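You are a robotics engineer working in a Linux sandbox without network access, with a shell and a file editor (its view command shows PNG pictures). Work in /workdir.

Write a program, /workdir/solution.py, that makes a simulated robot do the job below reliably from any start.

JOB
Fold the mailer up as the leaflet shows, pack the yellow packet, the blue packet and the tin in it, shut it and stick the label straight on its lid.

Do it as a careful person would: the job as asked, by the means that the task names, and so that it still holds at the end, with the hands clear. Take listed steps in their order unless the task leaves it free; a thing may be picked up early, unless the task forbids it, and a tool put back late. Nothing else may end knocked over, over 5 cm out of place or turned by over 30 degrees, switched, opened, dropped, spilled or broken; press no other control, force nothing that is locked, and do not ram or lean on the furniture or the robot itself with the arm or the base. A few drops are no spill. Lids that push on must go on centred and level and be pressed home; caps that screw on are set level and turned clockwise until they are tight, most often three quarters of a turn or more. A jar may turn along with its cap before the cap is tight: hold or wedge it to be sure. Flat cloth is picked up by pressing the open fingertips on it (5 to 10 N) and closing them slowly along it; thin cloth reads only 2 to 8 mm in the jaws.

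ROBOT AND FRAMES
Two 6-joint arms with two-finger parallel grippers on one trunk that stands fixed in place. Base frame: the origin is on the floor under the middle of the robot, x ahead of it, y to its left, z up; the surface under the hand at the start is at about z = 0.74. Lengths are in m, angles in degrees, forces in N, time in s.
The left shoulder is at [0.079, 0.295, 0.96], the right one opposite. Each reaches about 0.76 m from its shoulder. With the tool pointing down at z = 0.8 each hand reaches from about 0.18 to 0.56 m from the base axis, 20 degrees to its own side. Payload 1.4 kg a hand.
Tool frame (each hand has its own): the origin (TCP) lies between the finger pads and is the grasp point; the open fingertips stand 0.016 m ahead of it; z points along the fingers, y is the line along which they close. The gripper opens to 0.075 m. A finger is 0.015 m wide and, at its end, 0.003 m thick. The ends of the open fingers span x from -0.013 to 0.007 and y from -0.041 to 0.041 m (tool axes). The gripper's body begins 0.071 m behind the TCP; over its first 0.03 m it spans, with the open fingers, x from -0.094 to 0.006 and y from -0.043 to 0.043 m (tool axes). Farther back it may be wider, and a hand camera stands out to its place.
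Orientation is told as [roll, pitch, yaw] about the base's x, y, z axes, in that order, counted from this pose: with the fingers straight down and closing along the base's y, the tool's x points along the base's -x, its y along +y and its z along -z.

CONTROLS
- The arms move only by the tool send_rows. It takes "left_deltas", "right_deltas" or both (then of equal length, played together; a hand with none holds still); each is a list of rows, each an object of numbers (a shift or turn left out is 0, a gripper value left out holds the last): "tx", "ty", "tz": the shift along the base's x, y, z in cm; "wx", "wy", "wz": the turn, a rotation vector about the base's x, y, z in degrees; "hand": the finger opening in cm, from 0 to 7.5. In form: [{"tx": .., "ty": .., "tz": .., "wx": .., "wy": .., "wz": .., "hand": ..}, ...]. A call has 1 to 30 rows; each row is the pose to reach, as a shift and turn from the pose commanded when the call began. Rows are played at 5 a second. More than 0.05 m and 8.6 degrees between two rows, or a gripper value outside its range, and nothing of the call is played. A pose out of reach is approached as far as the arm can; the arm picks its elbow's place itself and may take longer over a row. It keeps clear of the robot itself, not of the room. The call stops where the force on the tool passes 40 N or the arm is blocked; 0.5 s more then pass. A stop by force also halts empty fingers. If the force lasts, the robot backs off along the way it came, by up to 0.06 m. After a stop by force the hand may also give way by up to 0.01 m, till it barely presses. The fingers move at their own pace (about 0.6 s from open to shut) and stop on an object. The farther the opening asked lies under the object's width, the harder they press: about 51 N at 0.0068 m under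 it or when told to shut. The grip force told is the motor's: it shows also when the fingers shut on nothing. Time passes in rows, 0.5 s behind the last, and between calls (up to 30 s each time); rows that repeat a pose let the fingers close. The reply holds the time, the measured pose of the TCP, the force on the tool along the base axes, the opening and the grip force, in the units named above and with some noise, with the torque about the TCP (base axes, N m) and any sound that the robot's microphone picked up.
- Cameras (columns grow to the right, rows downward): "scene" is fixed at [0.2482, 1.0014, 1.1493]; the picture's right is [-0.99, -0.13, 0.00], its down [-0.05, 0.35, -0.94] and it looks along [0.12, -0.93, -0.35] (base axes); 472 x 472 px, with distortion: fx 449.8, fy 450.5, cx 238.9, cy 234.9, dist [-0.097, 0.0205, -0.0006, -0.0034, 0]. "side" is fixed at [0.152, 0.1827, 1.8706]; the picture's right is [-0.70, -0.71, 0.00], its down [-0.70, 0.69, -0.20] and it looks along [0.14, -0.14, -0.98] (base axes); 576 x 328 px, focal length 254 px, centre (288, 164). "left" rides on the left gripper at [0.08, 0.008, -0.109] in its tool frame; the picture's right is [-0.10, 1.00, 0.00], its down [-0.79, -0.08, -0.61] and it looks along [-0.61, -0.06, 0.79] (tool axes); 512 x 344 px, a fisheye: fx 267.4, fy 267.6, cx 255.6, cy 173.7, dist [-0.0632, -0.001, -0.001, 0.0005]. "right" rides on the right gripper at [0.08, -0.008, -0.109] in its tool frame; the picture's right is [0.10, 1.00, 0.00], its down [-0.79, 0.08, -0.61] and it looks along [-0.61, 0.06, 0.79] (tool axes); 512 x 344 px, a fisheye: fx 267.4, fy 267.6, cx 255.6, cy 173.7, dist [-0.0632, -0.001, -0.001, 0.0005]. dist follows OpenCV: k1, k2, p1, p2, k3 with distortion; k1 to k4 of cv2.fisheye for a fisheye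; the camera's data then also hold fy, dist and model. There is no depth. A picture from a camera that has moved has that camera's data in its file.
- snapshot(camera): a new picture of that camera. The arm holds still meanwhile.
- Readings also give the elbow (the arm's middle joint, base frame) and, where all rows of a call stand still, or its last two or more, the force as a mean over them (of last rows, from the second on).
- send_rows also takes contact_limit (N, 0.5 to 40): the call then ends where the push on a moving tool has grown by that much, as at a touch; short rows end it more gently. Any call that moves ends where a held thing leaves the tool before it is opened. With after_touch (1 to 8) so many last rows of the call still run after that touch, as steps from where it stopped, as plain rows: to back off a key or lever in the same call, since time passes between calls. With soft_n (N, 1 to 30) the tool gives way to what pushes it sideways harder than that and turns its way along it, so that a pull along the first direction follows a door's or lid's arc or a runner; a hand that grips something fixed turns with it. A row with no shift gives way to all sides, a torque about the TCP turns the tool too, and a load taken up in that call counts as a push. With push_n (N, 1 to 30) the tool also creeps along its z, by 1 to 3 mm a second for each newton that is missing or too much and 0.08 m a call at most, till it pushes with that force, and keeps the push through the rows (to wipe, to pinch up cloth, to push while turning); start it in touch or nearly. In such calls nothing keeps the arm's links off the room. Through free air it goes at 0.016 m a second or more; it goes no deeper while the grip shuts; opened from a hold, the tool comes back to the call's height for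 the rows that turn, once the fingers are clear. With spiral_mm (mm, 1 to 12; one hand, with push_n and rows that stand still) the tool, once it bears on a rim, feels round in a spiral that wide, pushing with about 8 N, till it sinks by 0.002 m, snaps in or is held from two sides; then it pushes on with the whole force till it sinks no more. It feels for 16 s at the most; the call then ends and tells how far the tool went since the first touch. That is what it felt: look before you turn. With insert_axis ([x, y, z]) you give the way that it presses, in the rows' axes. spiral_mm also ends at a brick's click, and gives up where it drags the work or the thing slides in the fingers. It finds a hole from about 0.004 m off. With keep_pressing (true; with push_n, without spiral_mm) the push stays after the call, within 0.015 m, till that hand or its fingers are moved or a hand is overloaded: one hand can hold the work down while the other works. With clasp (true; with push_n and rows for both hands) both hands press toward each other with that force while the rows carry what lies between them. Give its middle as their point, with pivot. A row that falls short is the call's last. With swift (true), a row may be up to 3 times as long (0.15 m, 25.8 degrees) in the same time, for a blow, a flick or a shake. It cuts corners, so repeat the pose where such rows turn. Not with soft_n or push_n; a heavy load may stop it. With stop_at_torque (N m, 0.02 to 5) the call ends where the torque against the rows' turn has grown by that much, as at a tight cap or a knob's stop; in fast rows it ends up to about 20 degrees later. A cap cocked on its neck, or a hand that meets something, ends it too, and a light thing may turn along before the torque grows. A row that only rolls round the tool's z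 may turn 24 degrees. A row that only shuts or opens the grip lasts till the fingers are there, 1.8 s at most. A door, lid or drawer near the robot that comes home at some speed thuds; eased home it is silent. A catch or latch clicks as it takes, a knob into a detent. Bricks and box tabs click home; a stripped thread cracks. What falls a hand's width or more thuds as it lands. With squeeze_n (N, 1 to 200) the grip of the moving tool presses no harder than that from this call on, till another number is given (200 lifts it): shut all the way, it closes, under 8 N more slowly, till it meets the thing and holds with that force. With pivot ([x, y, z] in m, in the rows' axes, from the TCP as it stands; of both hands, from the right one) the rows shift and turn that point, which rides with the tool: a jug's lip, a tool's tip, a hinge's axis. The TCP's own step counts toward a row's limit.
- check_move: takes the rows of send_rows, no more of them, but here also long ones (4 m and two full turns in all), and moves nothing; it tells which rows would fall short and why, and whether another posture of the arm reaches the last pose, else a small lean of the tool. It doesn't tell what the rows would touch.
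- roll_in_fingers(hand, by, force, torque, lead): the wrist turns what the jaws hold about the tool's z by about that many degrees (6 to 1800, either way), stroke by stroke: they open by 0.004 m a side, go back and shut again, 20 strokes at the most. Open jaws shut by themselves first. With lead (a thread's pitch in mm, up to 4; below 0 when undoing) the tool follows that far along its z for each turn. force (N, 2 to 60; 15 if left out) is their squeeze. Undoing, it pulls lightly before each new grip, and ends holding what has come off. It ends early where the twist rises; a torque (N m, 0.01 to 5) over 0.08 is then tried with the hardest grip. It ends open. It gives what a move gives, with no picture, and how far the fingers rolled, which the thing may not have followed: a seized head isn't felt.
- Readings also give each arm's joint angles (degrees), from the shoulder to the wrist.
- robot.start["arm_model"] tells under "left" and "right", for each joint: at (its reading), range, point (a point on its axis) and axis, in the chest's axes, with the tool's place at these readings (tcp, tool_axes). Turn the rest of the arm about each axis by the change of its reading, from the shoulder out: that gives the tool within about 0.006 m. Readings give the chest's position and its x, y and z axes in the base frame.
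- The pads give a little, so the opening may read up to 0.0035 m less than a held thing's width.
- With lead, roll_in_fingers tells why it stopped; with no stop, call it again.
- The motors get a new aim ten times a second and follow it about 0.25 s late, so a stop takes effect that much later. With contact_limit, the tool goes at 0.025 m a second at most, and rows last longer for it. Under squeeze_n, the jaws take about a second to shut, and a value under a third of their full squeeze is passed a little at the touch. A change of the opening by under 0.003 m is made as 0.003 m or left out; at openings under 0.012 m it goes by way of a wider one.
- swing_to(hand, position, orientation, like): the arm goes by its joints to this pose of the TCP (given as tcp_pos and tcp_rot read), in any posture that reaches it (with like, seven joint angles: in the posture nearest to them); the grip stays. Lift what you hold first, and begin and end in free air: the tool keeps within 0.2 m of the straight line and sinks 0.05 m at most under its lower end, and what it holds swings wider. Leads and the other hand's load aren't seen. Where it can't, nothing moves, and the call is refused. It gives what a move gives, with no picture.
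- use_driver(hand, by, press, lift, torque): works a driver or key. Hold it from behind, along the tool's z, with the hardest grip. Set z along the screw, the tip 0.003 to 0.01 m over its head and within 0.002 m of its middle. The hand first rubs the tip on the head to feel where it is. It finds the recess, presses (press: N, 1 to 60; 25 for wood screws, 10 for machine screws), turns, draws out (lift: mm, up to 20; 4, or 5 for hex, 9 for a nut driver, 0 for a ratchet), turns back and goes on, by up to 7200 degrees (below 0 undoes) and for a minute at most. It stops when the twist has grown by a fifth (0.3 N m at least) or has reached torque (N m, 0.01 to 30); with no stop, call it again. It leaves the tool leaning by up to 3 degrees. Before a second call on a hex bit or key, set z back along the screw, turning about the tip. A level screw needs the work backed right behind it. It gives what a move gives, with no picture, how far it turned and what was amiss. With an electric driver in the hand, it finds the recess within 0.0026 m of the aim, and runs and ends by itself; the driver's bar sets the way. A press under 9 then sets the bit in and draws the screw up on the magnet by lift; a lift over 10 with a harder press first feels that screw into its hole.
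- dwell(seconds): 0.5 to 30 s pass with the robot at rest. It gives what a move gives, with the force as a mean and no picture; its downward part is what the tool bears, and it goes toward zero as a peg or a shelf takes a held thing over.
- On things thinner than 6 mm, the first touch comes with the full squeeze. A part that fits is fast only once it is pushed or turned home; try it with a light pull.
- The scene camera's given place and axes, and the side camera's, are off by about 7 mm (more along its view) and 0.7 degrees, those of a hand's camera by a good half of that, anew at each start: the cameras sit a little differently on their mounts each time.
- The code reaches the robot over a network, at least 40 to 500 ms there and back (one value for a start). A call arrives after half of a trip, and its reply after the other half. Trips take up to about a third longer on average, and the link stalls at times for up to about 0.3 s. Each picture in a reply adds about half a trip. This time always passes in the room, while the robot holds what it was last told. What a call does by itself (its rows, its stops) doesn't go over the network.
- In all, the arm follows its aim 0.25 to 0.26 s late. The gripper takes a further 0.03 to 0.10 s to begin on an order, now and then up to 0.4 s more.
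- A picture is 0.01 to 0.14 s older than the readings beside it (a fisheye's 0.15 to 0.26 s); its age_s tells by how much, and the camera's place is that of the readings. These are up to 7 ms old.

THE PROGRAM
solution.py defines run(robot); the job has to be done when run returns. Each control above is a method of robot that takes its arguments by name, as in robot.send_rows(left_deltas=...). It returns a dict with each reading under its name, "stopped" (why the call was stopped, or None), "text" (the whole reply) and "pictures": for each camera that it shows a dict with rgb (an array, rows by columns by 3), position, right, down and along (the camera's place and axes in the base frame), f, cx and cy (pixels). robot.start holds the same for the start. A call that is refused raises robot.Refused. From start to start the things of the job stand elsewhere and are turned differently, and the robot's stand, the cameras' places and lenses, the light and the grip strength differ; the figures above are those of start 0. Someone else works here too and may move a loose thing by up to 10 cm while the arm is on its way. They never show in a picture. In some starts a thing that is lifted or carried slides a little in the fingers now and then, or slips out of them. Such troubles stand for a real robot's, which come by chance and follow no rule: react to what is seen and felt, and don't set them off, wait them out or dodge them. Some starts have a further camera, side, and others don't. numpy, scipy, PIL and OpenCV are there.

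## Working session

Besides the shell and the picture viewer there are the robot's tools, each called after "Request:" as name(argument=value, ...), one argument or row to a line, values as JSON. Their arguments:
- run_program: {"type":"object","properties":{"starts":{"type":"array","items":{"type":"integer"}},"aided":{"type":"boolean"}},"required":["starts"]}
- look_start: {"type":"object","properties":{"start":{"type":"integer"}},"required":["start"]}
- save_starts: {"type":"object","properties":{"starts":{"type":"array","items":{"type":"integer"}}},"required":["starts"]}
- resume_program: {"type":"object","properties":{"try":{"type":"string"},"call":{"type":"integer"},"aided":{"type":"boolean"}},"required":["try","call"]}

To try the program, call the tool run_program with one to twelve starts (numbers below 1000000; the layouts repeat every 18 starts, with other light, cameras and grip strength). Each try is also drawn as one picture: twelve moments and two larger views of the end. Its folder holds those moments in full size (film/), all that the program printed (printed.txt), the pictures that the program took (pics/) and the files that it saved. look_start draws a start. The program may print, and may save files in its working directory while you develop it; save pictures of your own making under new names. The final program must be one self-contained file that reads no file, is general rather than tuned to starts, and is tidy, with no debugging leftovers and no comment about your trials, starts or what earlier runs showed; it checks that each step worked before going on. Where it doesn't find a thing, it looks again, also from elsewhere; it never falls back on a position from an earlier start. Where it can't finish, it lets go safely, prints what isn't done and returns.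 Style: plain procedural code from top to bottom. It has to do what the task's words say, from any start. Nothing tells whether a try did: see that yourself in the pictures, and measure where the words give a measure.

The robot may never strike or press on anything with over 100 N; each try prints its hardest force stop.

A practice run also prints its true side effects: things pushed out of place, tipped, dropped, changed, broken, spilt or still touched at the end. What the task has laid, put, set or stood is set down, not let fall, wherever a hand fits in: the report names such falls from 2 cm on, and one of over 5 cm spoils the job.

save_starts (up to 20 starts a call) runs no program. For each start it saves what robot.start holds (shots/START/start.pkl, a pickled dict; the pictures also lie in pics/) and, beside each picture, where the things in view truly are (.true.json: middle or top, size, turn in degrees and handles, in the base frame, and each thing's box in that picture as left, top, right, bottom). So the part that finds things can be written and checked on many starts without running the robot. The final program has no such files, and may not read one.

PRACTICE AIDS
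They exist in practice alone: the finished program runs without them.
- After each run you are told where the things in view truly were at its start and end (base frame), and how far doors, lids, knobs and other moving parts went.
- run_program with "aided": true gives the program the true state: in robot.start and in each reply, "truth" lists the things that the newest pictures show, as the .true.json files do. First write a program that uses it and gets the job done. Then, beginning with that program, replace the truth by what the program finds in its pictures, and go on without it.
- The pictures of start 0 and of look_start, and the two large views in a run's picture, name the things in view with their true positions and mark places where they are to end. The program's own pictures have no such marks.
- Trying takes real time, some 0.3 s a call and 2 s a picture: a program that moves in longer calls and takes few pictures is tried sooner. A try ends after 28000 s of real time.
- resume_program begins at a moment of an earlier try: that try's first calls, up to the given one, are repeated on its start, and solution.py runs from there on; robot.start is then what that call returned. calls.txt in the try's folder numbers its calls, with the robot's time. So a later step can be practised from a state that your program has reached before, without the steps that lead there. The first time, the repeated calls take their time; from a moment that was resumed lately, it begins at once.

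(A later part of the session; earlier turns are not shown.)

```bash
cd /workdir; ls; wc -l src/*.py; ls runs | tail -20
```

```text
exp.py
lib0.py
lib1.py
pics
runs
shots
solution.py
src
start0
tmp
tools
   433 src/a_base.py
   233 src/b_blank.py
    44 src/c_model.py
   298 src/c_see.py
   339 src/c_table.py
   454 src/d_fold.py
   115 src/dbg.py
   259 src/e_lid.py
   148 src/f_label.py
    44 src/g_run.py
  2367 total
084_start214
084_start215
084_start219
084_start224
084_start227
084_start232
085_start201
086_start206
087_start234
087_start235
087_start236
087_start237
087_start238
087_start239
087_start242
087_start243
087_start246
087_start247
087_start248
087_start249
```

```bash
cd /workdir; cat src/f_label.py src/g_run.py
```

```text
# ---------------------------------------------------------------- the label

FREE = 72  # mm of the label that stick out of the jaws


def label_pose(frame, way, y, z, pitch, opening=0, finger=-1, down=0):
    """A waypoint for the finger on the label's sticky side (-1) or on its face (1); way is the tool's roll and skew."""
    R = turn((1, 0, 0), -pitch) @ turn(UP, way[1]) @ axes((0, 1, 0), (way[0], 0, 0))
    return frame @ tool((0, y, z), R, (0, finger * np.sign(R[1, 1]) * opening / 2, 16)), -down * UP, opening


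def lid_frame(box):
    """Where the label belongs on the shut mailer."""
    return box @ pose(p=(0.012, 0, 0.075))


def label_ease(box, way):
    """How well within reach the label can be taken and laid this way."""
    taking = ((-51, 45, 76, OPEN), (-51, -13, 76, OPEN), (-28, 10, 76), (30, 110, 76))
    laying = ((10, 77, 60), (-22, 9, 60), (-22, 9, 90, 30), (22, 0, 95, 44, 1), (8, 40, 90, 75, 1))
    taking = [label_pose(S["feeder"], way, *values)[0] for values in taking]
    laying = [label_pose(lid_frame(box), way, *values)[0] for values in laying]
    covers = [balls("right", T) for T in taking]
    stand = min((from_block(centres, *STAND) - radii).min() for centres, radii in covers)
    return min(20, stand * 1000 - 12, *(spare("right", T) for T in taking + laying)) - 0.4 * abs(way[1])


LABEL_WAYS = [(roll, skew) for roll in (1, -1) for skew in range(-20, 21, 5)]


def push_mailer(goal):
    """Push the shut mailer to the right with the open left fingers."""
    R, start = lean(0, 45), S["box"]
    use_tip("left")
    glide("left", at((-165, 0, 150), lean(0, 40)), 70)
    go("left", at((-120, 0, 25), R), rest=0)
    go("left", [between(start, goal, s) @ tool((-90, 0, 25), R) for s in np.linspace(0, 1, 6)], step=0.012)
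    S["box"] = goal
    go("left", [at((-120, 0, 40), R), at((-165, 0, 150), lean(0, 40))])


def take_label(way):
    """Hook the label's overhanging end up with one finger, pinch it with the other, and peel it off the feeder."""
    def near(y, z, opening=OPEN):
        return label_pose(place, way, y, z, 76, opening)

    use_tip("right")
    place = S["feeder"]
    glide("right", near(-51, 45)[0], OPEN)
    view = look("right")
    fits = [fit_label(view, place @ pose(p=(0, y, 0))) for y in (0, 0.015, 0.03)]
    place = next((fit for fit in fits if fit is not None), None)
    lab2("hover")  #DBG
    if place is None:
        search_label()
        return False
    for rise in (0, 14):  # the end has to go higher once the label's middle has come loose
        go("right", [near(-51, 30), near(-51, -13)], step=0.008)
        go("right", [near(-41, -13), near(-39, -3 + 0.5 * rise)], step=0.002)
        go("right", [near(-36, 2 + 0.8 * rise), near(-32.5, 6 + rise)], step=0.0015)
        look("right"); lab2("hooked")  #DBG
        closing = [near(-29.5, 9 + rise, 55), near(-27, 10 + rise, 34), near(-26, 10 + rise, 20)]
        go("right", closing, step=0.001, rest=4, squeeze_n=8)
        look("right"); lab2("closing")  #DBG
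        if width("right") < 25:
            break
        go("right", [near(-30, 10), near(-53, 0), near(-53, 45)], step=0.005)
    else:
        return False
    go("right", [near(-26, 10 + rise, opening) for opening in (15, 10, 5, 0)], rest=4, squeeze_n=200)
    go("right", near(-18, 40, 0), step=0.005, rest=0)
    go("right", [near(10, 70, 0), near(30, 110, 0)], step=0.008, rest=4)
    view = look("right")
    lab2("off")  #DBG
    spots = apply(place, np.array(list(product((-24, -18, -12, 12, 18, 24), (25, 30, 35, 40), [0]))) / 1000)
    print("#DBG spots", np.median(sample(view["light"], project(view, spots))) / np.percentile(view["light"], 70))
    return np.median(sample(view["light"], project(view, spots))) < 0.8 * np.percentile(view["light"], 70)


def lay_label(way):
    """Set the label's free end on the lid, roll it down, and peel the fingers off it."""
    def place(*values):
        return label_pose(lid_frame(S["box"]), way, *values)

    def swung(angle, radius, lift=0):
        return place(46.5 - radius * cosd(angle), radius * sind(angle) + lift, 60)

    glide("right", swung(60, FREE, 45)[0])
    known = S["box"]
    find_mailer()
    if gap(known, S["box"])[0] < 0.015:  # the earlier pictures were taken from nearer by
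        S["box"] = known
    go("right", swung(60, FREE, 25), rest=0)
    lab("above")  #DBG
    go("right", swung(60, FREE, -4), step=0.004)
    rolling = [swung(angle, FREE - less, -less) for angle, less in ((50, 3), (40, 3), (30, 3), (20, 2.5))]
    go("right", rolling + [swung(8, FREE - 3)], step=0.005)
    lab("laid")  #DBG
    go("right", [place(-22, 9, 60 + opening, opening) for opening in range(6, 31, 6)], step=0.005)
    for y in (22, 8):
        go("right", place(y, 7, 92, y + 22, 1), rest=1)
        go("right", [place(y, 0, 95, y + 22, 1, down) for down in (0, 4, 4, 0)], step=0.004, rest=0)
        go("right", place(y, 7, 95, y + 22, 1) if y > 8 else place(y, 0, 95, y + 22, 1, 4))
    go("right", [place(8, 0, 95, opening, 1, 4) for opening in range(33, 76, 3)])
    go("right", [place(8, 0, 95, 75, 1), place(8, 40, 90, 75, 1)], step=0.006)
    lab("lifted")  #DBG


def press_label(way):
    """Press the label down all along its length."""
    def place(y, z, down=0):
        return label_pose(lid_frame(S["box"]), way, y, z, pitch, 0, 1, down)

    def ease(pitch):
        return min(10, *(spare("right", label_pose(lid_frame(S["box"]), way, y, 0, pitch)[0]) for y in (-40, 40)))

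    pitch = max((90, 80, 70, 60), key=ease)
    go("right", place(0, 30), rest=0)
    for y in (0, 10, 20, 30, 40, -10, -20, -30, -40):
        go("right", place(y, 9), rest=0)
        go("right", [place(y, 0), place(y, 0, 5), place(y, 0, 5), place(y, 0), place(y, 9)], step=0.004, rest=0)
    go("right", label_pose(lid_frame(S["box"]), way, 0, 50, 70)[0])
    lab("pressed")  #DBG


def label_mailer():
    """Move the mailer over to the feeder, stick the label on, and see that it lies straight on the shut lid."""
    search_label()
    glide("right", parked("right"))
    x, y = S["box"][0, 3] + 0.02, max(S["feeder"][1, 3] + 0.21, -0.06)
    goals = [on_table(x, y, yaw) for yaw in (-82, -72, -62)]
    push_mailer(max(goals, key=lambda box: max(label_ease(box, way) for way in LABEL_WAYS)))
    find_mailer()
    glide("left", parked("left"), OPEN)
    checkpoint("pushed")  #DBG
    way = max(LABEL_WAYS, key=lambda way: label_ease(S["box"], way))
    print("#DBG way", way, label_ease(S["box"], way), flat(S["box"]))
    repeat(take_label, "the label could not be taken off its feeder", way, times=6)
    lay_label(way)
    press_label(way)
    place = find_stuck_label(overlook("right", lid_frame(S["box"])[:3, 3], 0.25))
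    glide("right", parked("right"), OPEN)
    if place is None or abs(place[2]) > 6:
        raise Failed("the label does not lie straight on the lid")
    if not locate("lid") or S["angles"]["lid"] < 82:
        raise Failed("the lid is not seen to be shut")


# ---------------------------------------------------------------- the job

def withdraw(hand):
    """Set down a good that is held, let go, and take the hand up and out of the way."""
    S["aim"][hand] = true_pose(hand)
    if hand == "left" and holds_good() and S["grip"][hand] == 0:
        for _ in range(60):
            go(hand, shifted(S["aim"][hand], -0.004 * UP))
            if true_pose(hand)[2, 3] > S["aim"][hand][2, 3] + 0.005:
                break
    go(hand, S["aim"][hand], min(width(hand) + 20, OPEN))
    draw_back(hand, 80)
    glide(hand, shifted(parked(hand), UP * 0.05))


STEPS = (("finding the blank", calibrate),
         ("finding the goods and the label", set_out),
         ("making room", clear_goods),
         ("turning the blank", turn_blank),
         ("the front and back walls", fold_long_walls),
         ("turning the mailer", face_robot),
         ("the side walls", fold_sides),
         ("packing", pack),
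         ("the lid's flaps", fold_flaps),
         ("shutting", shut),
         ("the label", label_mailer))


def run(robot):
    """Do the steps in their order; where one cannot be done, let go and say what is left."""
    start_up(robot)
    for i, (_, step) in enumerate(STEPS):
        try:
            step()
            checkpoint(step.__name__)  #DBG
        except (Failed, robot.Refused, ValueError) as trouble:
            print(f"Stopped because {trouble}. Not done: {', '.join(name for name, _ in STEPS[i:])}.")
            for hand in HANDS:
                with suppress(Failed, robot.Refused, ValueError):
                    withdraw(hand)
            return
    print("The mailer is folded, packed, shut and labelled.")
```

```bash
cd /workdir; cat src/a_base.py
```

```text
"""Fold a roll-end mailer, pack it, shut it and label it with two arms.

The arms are first calibrated on the flat blank's outline. From then on the mailer is followed by fitting a model of
its hinged panels to the pictures, and the fingertips are led in the mailer's own frame: origin in the middle of its
base, X along its long side, Y toward the lid. Poses are 4 x 4 matrices in metres; places on the mailer, on the label
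and on the tool, and finger openings, are written in mm. Forces are set through the known softness of the joints.
"""
import re
from contextlib import suppress
from itertools import product

import cv2
import numpy as np
from scipy.ndimage import map_coordinates
from scipy.optimize import least_squares
from scipy.spatial.transform import Rotation

HANDS = ("left", "right")
SIDE = {"left": -1, "right": 1}
OTHER = {"left": "right", "right": "left"}
TABLE = 0.74
UP = np.array([0.0, 0.0, 1.0])
OPEN = 75
S = {}  # everything that the program knows about the robot and the scene


class Failed(Exception):
    """A step could not be done."""


def repeat(step, trouble, *arguments, times=3):
    """Do a step until it tells that it has worked."""
    for _ in range(times):
        if step(*arguments):
            return
        print("#DBG again", trouble, arguments)
    raise Failed(trouble)


# ---------------------------------------------------------------- geometry

def sind(a):
    return np.sin(np.radians(a))


def cosd(a):
    return np.cos(np.radians(a))


def wrap(a):
    return (a + 180) % 360 - 180


def unit(v):
    v = np.asarray(v, float)
    return v / np.linalg.norm(v)


def cross(a, b):
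    return np.array([a[1] * b[2] - a[2] * b[1], a[2] * b[0] - a[0] * b[2], a[0] * b[1] - a[1] * b[0]])


def rot(v):
    return cv2.Rodrigues(np.asarray(v, float))[0]


def rotvec(R):
    return Rotation.from_matrix(R).as_rotvec()


def turn(axis, degrees):
    return rot(np.asarray(axis, float) * np.radians(degrees))


def pose(R=np.eye(3), p=(0, 0, 0)):
    T = np.eye(4)
    T[:3, :3], T[:3, 3] = R, p
    return T


def inv(T):
    return pose(T[:3, :3].T, -T[:3, :3].T @ T[:3, 3])


def apply(T, P):
    return np.asarray(P, float) @ T[:3, :3].T + T[:3, 3]


def nudge(x):
    return pose(rot(x[:3]), x[3:6])


def shifted(T, d):
    return pose(T[:3, :3], T[:3, 3] + d)


def on_table(x, y, yaw):
    return pose(turn(UP, yaw), (x, y, TABLE))


def flat(T):
    """The x, y and yaw of a pose."""
    return np.array([T[0, 3], T[1, 3], np.degrees(np.arctan2(T[1, 0], T[0, 0]))])


def axes(z, x):
    """The rotation whose third axis is z and whose first lies nearest to x."""
    z = unit(z)
    x = unit(np.asarray(x, float) - z * (np.asarray(x, float) @ z))
    return np.stack([x, cross(z, x), z], 1)


def lean(heading, tilt, roll=0):
    """A tool that points down, tilted toward the heading; unrolled, its camera is on the underside."""
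    return turn(UP, heading) @ turn((0, 1, 0), -tilt) @ np.diag([-1.0, 1, -1]) @ turn(UP, roll)


def tool(point, R, tip=(0, 0, 16)):
    """The pose with rotation R that has a point of the tool at the given point (both in mm)."""
    return pose(R, (np.asarray(point, float) - R @ tip) / 1000)


def between(A, B, s):
    return pose(rot(rotvec(B[:3, :3] @ A[:3, :3].T) * s) @ A[:3, :3], A[:3, 3] + (B[:3, 3] - A[:3, 3]) * s)


def gap(A, B):
    """Distance (m) and angle (degrees) between two poses."""
    c = (np.trace(B[:3, :3] @ A[:3, :3].T) - 1) / 2
    return np.linalg.norm(B[:3, 3] - A[:3, 3]), np.degrees(np.arccos(np.clip(c, -1, 1)))


# ---------------------------------------------------------------- arm kinematics

LIMITS = np.radians([[-148, 173], [-88, 118], [2, 175], [-88, 88], [2, 178], [-118, 118]])
UPPER, FORE, WRIST, BEND = 0.264, 0.2522, 0.074, np.radians(-13.76)
TCP = np.array([0.044, 0, 0.1663])


def shoulder(hand):
    return np.array([0.06, -0.3 * SIDE[hand], 0.96])


def chain(hand, q):
    """Shoulder, elbow, wrist and hand joint, the axis of the last but one joint, and the tool's pose."""
    sg = SIDE[hand]
    out = np.array([np.cos(q[0]), sg * np.sin(q[0]), 0])
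    lean = np.array([q[1], q[1] + q[2] + BEND, q[1] + q[2] + q[3], q[1] + q[2] + q[3] - np.pi / 2])
    d = np.outer(np.sin(lean), out) + np.outer(np.cos(lean), UP)
    points = shoulder(hand) + np.cumsum([0.02 * out, UPPER * d[0], FORE * d[1], WRIST * d[2]], 0)
    R = rot(-sg * d[3] * (q[4] - np.pi / 2)) @ np.stack([-d[3], cross(UP, out), d[2]], 1) @ rot(UP * sg * q[5])
    return points, d[3], pose(R, points[3] + R @ TCP)


def fk(hand, q):
    return chain(hand, q)[2]


def jacobian(hand, q, point):
    """Rows: how each joint moves a point that rides with the tool (first three) and turns the tool."""
    points, swing, T = chain(hand, q)
    sg = SIDE[hand]
    level = np.array([-sg * np.sin(q[0]), np.cos(q[0]), 0])
    spins = np.array([sg * UP, level, level, level, -sg * swing, sg * T[:3, 2]])
    return np.c_[np.cross(spins, point - np.vstack([shoulder(hand), points, points[3]])), spins]


def ik(hand, T):
    """Joint angles for a tool pose, and the degrees left to the nearest limit."""
    sg, R = SIDE[hand], T[:3, :3]
    w = T[:3, 3] - R @ TCP - shoulder(hand)
    heading = np.arctan2(w[1], w[0])
    out = np.array([np.cos(heading), np.sin(heading), 0])
    left = cross(UP, out)
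    lean = np.arctan2(R[:, 2] @ out, R[2, 2]) % (2 * np.pi)
    u = np.sin(lean) * out + np.cos(lean) * UP
    a = np.sin(lean) * UP - np.cos(lean) * out
    swing = np.arctan2(R[:, 2] @ left, R[:, 2] @ u)
    roll = np.arctan2(R[:, 0] @ (np.cos(swing) * left - np.sin(swing) * u), -R[:, 0] @ a)
    w = w - WRIST * u - 0.02 * out
    c = (w @ w - UPPER ** 2 - FORE ** 2) / (2 * UPPER * FORE)
    knee = np.arccos(np.clip(c, -1, 1))
    first = np.arctan2(w @ out, w[2]) - np.arctan2(FORE * np.sin(knee), UPPER + FORE * np.cos(knee))
    q = np.array([sg * heading, first, knee - BEND, lean - first - knee + BEND, np.pi / 2 - sg * swing, sg * roll])
    stretch = knee - 0.3 if c < 1 else 0.7 - c
    return q, np.degrees(min((q - LIMITS[:, 0]).min(), (LIMITS[:, 1] - q).min(), stretch))


BALLS = np.array([(-12, 0, -22, 22), (-20, 0, -72, 44), (-66, 0, -72, 44), (-44, 0, -140, 36), (30, 0, -117, 18),
                  (82, 0, -116, 28)]) / 1000
STAND = (0, 0, 0.865), (0.145, 0.45, 0.03)  # the middle and half size of the plate that carries the arms


def balls(hand, T):
    """Centres and radii of balls that cover the hand and its arm."""
    (_, elbow, wrist, joint), swing, _ = chain(hand, ik(hand, T)[0])
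    arm = np.vstack([np.linspace(elbow, wrist, 5), joint, joint + 0.06 * swing])
    return np.vstack([apply(T, BALLS[:, :3]), arm]), np.r_[BALLS[:, 3], [0.04] * len(arm)]


def from_block(points, middle, half):
    """How far points lie from an upright block."""
    return np.linalg.norm(np.maximum(abs(points - middle) - half, 0), axis=1)


def can_reach(hand, T, margin=8):
    """Whether the pose is within the joints' range and clear of the robot's stand, the table and the label feeder."""
    if spare(hand, T) < margin:
        return False
    centres, radii = balls(hand, T)
    stand = from_block(centres, *STAND) - 0.025
    feeder = from_block(apply(inv(S["feeder"]), centres), (0, 0.038, -0.04), (0.06, 0.059, 0.04)) - 0.002
    stand = np.minimum(stand, from_block(centres, shoulder(hand) - 0.04 * UP, (0, 0, 0.04)) - 0.065)
    return min((stand - radii).min(), (feeder - radii).min(), (centres[:, 2] - TABLE - radii)[1:].min() - 0.008) > 0


def apart(left, right):
    """The room between the two arms with their tools at these poses."""
    (a, r), (b, s) = balls("left", left), balls("right", right)
    return (np.linalg.norm(a[:, None] - b, axis=2) - r[:, None] - s).min()


def radial(hand, point):
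    """Distance and heading of a point from the hand's shoulder."""
    x, y = np.asarray(point)[:2] - shoulder(hand)[:2]
    return np.hypot(x, y), np.degrees(np.arctan2(y, x))


# ---------------------------------------------------------------- moving

STIFFNESS = np.array([80.0, 80, 80, 10, 10, 10])  # N m per radian
LAG = np.radians([0.2, 0.33, 0.25, 0.25, 0.28, 0.18])  # by which friction keeps each joint behind its aim


def read_pose(hand):
    reply = S["reply"]
    R = Rotation.from_euler("xyz", reply[hand + "_tcp_rot"], degrees=True).as_matrix()
    return pose(R @ np.diag([-1.0, 1, -1]), reply[hand + "_tcp_pos"])


def true_pose(hand, T=None):
    """The tool's pose with the calibrated joint offsets taken into account."""
    return fk(hand, ik(hand, read_pose(hand) if T is None else T)[0] + S["offset"][hand])


def spare(hand, T):
    """Degrees left to the nearest joint limit at a true tool pose."""
    q, margin = ik(hand, T)
    q = q - S["offset"][hand]
    return min(margin + 3, np.degrees(min((q - LIMITS[:, 0]).min(), (LIMITS[:, 1] - q).min())))


def width(hand):
    return S["reply"][hand + "_grip_width"] * 1000


def start_up(robot):
    S.clear()
    S.update(robot=robot, reply=robot.start, white={}, clicks=0, halted=set())
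    S.update(angles=dict.fromkeys(HINGES, 0), goods={}, packed=[], feeder=np.eye(4))
    S["offset"] = {h: np.zeros(6) for h in HANDS}
    S["mount"] = {h: np.zeros(6) for h in HANDS}
    S["slack"] = {h: np.zeros(6) for h in HANDS}
    S["push"] = {h: np.zeros(3) for h in HANDS}
    S["tip"] = {h: np.array([0, 0, 0.016]) for h in HANDS}
    S["grip"] = {h: OPEN for h in HANDS}
    S["sent"] = {h: read_pose(h) for h in HANDS}
    S["aim"] = dict(S["sent"])
    for name, picture in robot.start["pictures"].items():
        S["white"][name] = white_point(picture["rgb"])


def send(commands, options):
    """Play commanded poses and finger openings as rows. Gives the row at which they ended early, else 0."""
    calls = {}
    for hand, poses in commands.items():
        base, rows = S["sent"][hand], []
        for T, opening in poses:
            values = [*((T[:3, 3] - base[:3, 3]) * 100), *np.degrees(rotvec(T[:3, :3] @ base[:3, :3].T)), opening / 10]
            rows.append(dict(zip(("tx", "ty", "tz", "wx", "wy", "wz", "hand"), map(float, values))))
        calls[hand + "_deltas"] = rows
    reply = S["reply"] = S["robot"].send_rows(**calls, **options)
    S["clicks"] += len(re.findall("click", "".join(re.findall("heard:.*", reply["text"]))))
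    short = {hand: text for hand in HANDS for key, text in reply.items() if key.startswith(hand + " hand out of reach")}
    ended = reply["stopped"] or "".join(short.values())
    row = int(re.search(r"row (\d+)", ended + " row 1")[1]) if ended else 0
    if ended: print("#DBG stop", list(short), ended)  #DBG
    for hand in HANDS:
        if reply["stopped"] or hand in short:
            S["sent"][hand], S["aim"][hand], S["push"][hand] = read_pose(hand), true_pose(hand), np.zeros(3)
            S["halted"].add(hand)
        elif hand in commands:
            S["sent"][hand] = commands[hand][row - 1][0]
            S["aim"][hand] = true_pose(hand) if row else S["aim"][hand]
    return row


def command(hand, T, push):
    """The pose to ask for so that the tool comes to T and presses there with the force `push`."""
    q = ik(hand, T)[0]
    bend = jacobian(hand, q, apply(T, S["tip"][hand]))[:, :3] @ push / STIFFNESS
    return fk(hand, q - S["offset"][hand] + LAG * S["slack"][hand] + bend)


def move(paths, grips=None, step=0.035, twist=7.0, rest=2, patience=8, **options):
    """Lead the hands side by side through their waypoints, and take the way up again where it is cut short.

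    A waypoint is a true tool pose, or a tuple of such a pose, the force to press with and maybe the fingers' opening.
    """
    S["grip"].update(grips or {})
    resting = {hand: [(S["aim"][hand], S["push"][hand])] for hand in HANDS}
    rows = {hand: [(S["aim"][hand], S["push"][hand], S["grip"][hand])] for hand in paths}
    for i in range(max(map(len, paths.values()))):
        legs, count = {}, 1
        for hand, path in paths.items():
            end = path[min(i, len(path) - 1)]
            end = end if isinstance(end, tuple) else (end, np.zeros(3))
            A, f, v, B, g, w = legs[hand] = (*rows[hand][-1], *end, rows[hand][-1][2])[:6]
            d, a = gap(A, B)
            far, round_ = gap(command(hand, A, f), command(hand, B, g))
            needed = max(d / step, a / twist, far / 0.04, round_ / 7.2, np.linalg.norm(g - f) / 3, abs(w - v) / 9)
            count = max(count, int(np.ceil(needed - 1e-3)))
        for hand, (A, f, v, B, g, w) in legs.items():
            shares = np.arange(1, count + 1) / count
            rows[hand] += [(between(A, B, s), f + (g - f) * s, v + (w - v) * s) for s in shares]
    commands = {}
    dbg_rows(rows)  #DBG
    for hand, poses in rows.items():
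        before, commands[hand] = ik(hand, poses[0][0])[0], []
        for T, push, opening in poses[1:]:
            q = ik(hand, T)[0]
            S["slack"][hand] = np.clip(S["slack"][hand] + (q - before) / (0.5 * LAG), -1, 1)
            commands[hand].append((command(hand, T, push), opening))
            before = q
        commands[hand] += commands[hand][-1:] * rest
        S["aim"][hand], S["push"][hand], S["grip"][hand] = poses[-1]
    for i in range(0, len(commands[hand]), 30):
        row = send({h: c[i:i + 30] for h, c in commands.items()}, options)
        stop = S["reply"]["stopped"]
        if row and (stop or i + row < len(rows[hand]) - 1):
            patience -= 3 if stop and "left the tool" not in stop else 1
            if patience < 0:
                raise Failed("an arm cannot go on: " + (stop or "its way is out of reach"))
            remaining = {h: poses[min(i + row + (not stop), len(poses) - 1):] for h, poses in rows.items()}
            grips = {h: poses[0][2] for h, poses in remaining.items()}
            return move(resting | remaining, grips, step, twist, rest, patience, **options)
        if row:
            return


def go(hand, path, grip=None, **options):
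    """Lead one hand through a waypoint or a list of them."""
    path = path if isinstance(path, list) else [path]
    move({hand: path}, None if grip is None else {hand: grip}, **options)


def settle(hand):
    """After a stop the commanded pose is known only roughly: take it anew from where the hand rests in free air."""
    if hand in S["halted"]:
        S["halted"].remove(hand)
        S["reply"] = S["robot"].dwell(seconds=1)
        goal, S["aim"][hand] = S["aim"][hand], true_pose(hand)
        print("#DBG settle", hand, apply(inv(S["sent"][hand]), command(hand, S["aim"][hand], np.zeros(3))[:3, 3]) * 1000)
        S["sent"][hand] = command(hand, S["aim"][hand], np.zeros(3))
        go(hand, goal, rest=4)


def joint_path(hand, A, B):
    """Poses on the way from A to B when all joints turn evenly."""
    a, b = ik(hand, A)[0], ik(hand, B)[0]
    count = int(np.degrees(abs(b - a).max()) / 5) + 1
    return [fk(hand, a + (b - a) * (i + 1) / count) for i in range(count)]


# ---------------------------------------------------------------- cameras

def nominal_mount(hand):
    sg = SIDE[hand]
    return pose(axes((-0.609, 0.0597 * sg, 0.791), (0.0975 * sg, 0.9952, 0)), (0.08, -0.008 * sg, -0.1093))


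def white_point(rgb):
    pixels = rgb[::3, ::3].reshape(-1, 3).astype(float) + 1
    tint = pixels / pixels.mean(1, keepdims=True)
    grey = (np.ptp(tint, axis=1) < 0.25) & (pixels.mean(1) > 70)
    return np.median(tint[grey], 0) if grey.sum() > 100 else np.ones(3)


def view_of(name, picture):
    """A picture with its colours balanced and its camera's best known pose."""
    view = dict(picture, name=name)
    view["pose"] = pose(axes(picture["along"], picture["right"]), picture["position"])
    if name in HANDS:
        view["joints"] = ik(name, view["pose"] @ inv(nominal_mount(name)))[0]
        view["pose"] = camera_pose(name, view["joints"], S["offset"][name], S["mount"][name])
    colour = cv2.GaussianBlur(picture["rgb"].astype(np.float32), (0, 0), 0.7) / S["white"][name].astype(np.float32)
    view["light"] = colour.mean(2)
    view["tint"] = colour / (view["light"][..., None] + 6)
    red, green, blue = view["tint"].transpose(2, 0, 1)
    view["pink"] = red - green - 2.5 * np.maximum(green - blue - 0.08, 0)
    return view


def camera_pose(hand, q, offset, mount):
    return fk(hand, q + offset) @ nominal_mount(hand) @ nudge(mount)


def look(name):
    return view_of(name, S["robot"].snapshot(camera=name)["pictures"][name])


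def project(view, P, T=None):
    """Pixels of base-frame points; T stands in for the camera's pose."""
    T = view["pose"] if T is None else T
    x, y, z = np.moveaxis((np.asarray(P) - T[:3, 3]) @ T[:3, :3], -1, 0)
    if view.get("model") == "fisheye":
        r = np.hypot(x, y) + 1e-12
        t = np.minimum(np.arctan2(r, z), 1.7)
        scale = t * np.polyval([*view["dist"][::-1], 1], t * t) / r
        u, v = x * scale, y * scale
    else:
        u, v = np.clip(x / np.maximum(z, 1e-6), -1.5, 1.5), np.clip(y / np.maximum(z, 1e-6), -1.5, 1.5)
        if "dist" in view:
            k1, k2, p1, p2, k3 = view["dist"]
            r2 = u * u + v * v
            scale = np.polyval([k3, k2, k1, 1], r2)
            u, v = (u * scale + 2 * p1 * u * v + p2 * (r2 + 2 * u * u),
                    v * scale + p1 * (r2 + 2 * v * v) + 2 * p2 * u * v)
    return np.stack([view["f"] * u + view["cx"], view.get("fy", view["f"]) * v + view["cy"]], -1)


def sample(image, pixels, outside=0.0):
    return map_coordinates(image, [pixels[..., 1], pixels[..., 0]], order=1, cval=outside)
```

```bash
cd /workdir; for s in 238 243; do echo == $s; ls runs/087_start$s; cat runs/087_start$s/printed.txt | cut -c1-300| tail -5; wc -l runs/087_start$s/calls.txt; ls runs/087_start$s/pics | wc -l; done; cut -c1-200 runs/087_start243/calls.txt | tail -70
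```

```text
== 238
calls.txt
film
film.png
pics
printed.txt
solution.py
Stopped because the label could not be taken off its feeder. Not done: the label.
602 runs/087_start238/calls.txt
376
== 243
calls.txt
film
film.png
pics
printed.txt
solution.py
Stopped because no finger got under the card. Not done: the front and back walls, turning the mailer, the side walls, packing, the lid's flaps, shutting, the label.
333 runs/087_start243/calls.txt
256
264 409.6 s send_rows
265 409.6 s snapshot
266 409.7 s snapshot
267 409.8 s snapshot
268 410.9 s send_rows
269 412.7 s send_rows
270 414.7 s send_rows
271 416.8 s send_rows
272 419.4 s send_rows
273 420.8 s send_rows
274 422.8 s send_rows
275 422.8 s snapshot
276 422.9 s snapshot
277 423.0 s snapshot
278 424.1 s send_rows
279 425.9 s send_rows
280 427.7 s send_rows
281 429.8 s send_rows
282 432.5 s send_rows
283 434.1 s send_rows
284 435.6 s send_rows
285 435.7 s snapshot
286 435.8 s snapshot
287 435.9 s snapshot
288 437.0 s send_rows
289 438.8 s send_rows
290 440.5 s send_rows
291 442.9 s send_rows
292 445.5 s send_rows
293 446.9 s send_rows
294 448.4 s send_rows
295 448.5 s snapshot
296 448.6 s snapshot
297 448.7 s snapshot
298 449.8 s send_rows
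299 451.6 s send_rows
300 453.3 s send_rows
301 455.5 s send_rows
302 458.1 s send_rows
303 459.4 s send_rows
304 461.6 s send_rows
305 461.6 s snapshot
306 461.7 s snapshot
307 461.8 s snapshot
308 463.0 s send_rows
309 464.8 s send_rows
310 466.5 s send_rows
311 468.7 s send_rows
312 471.2 s send_rows
313 472.6 s send_rows
314 474.6 s send_rows
315 474.6 s snapshot
316 474.7 s snapshot
317 474.8 s snapshot
318 476.0 s send_rows
319 477.7 s send_rows
320 479.5 s send_rows
321 481.5 s send_rows
322 484.1 s send_rows
323 485.5 s send_rows
324 487.3 s send_rows
325 488.6 s send_rows
326 491.8 s send_rows
327 493.4 s dwell
328 494.9 s send_rows
329 496.1 s send_rows
330 497.5 s send_rows
331 503.4 s send_rows
332 505.0 s dwell
333 506.6 s send_rows
```

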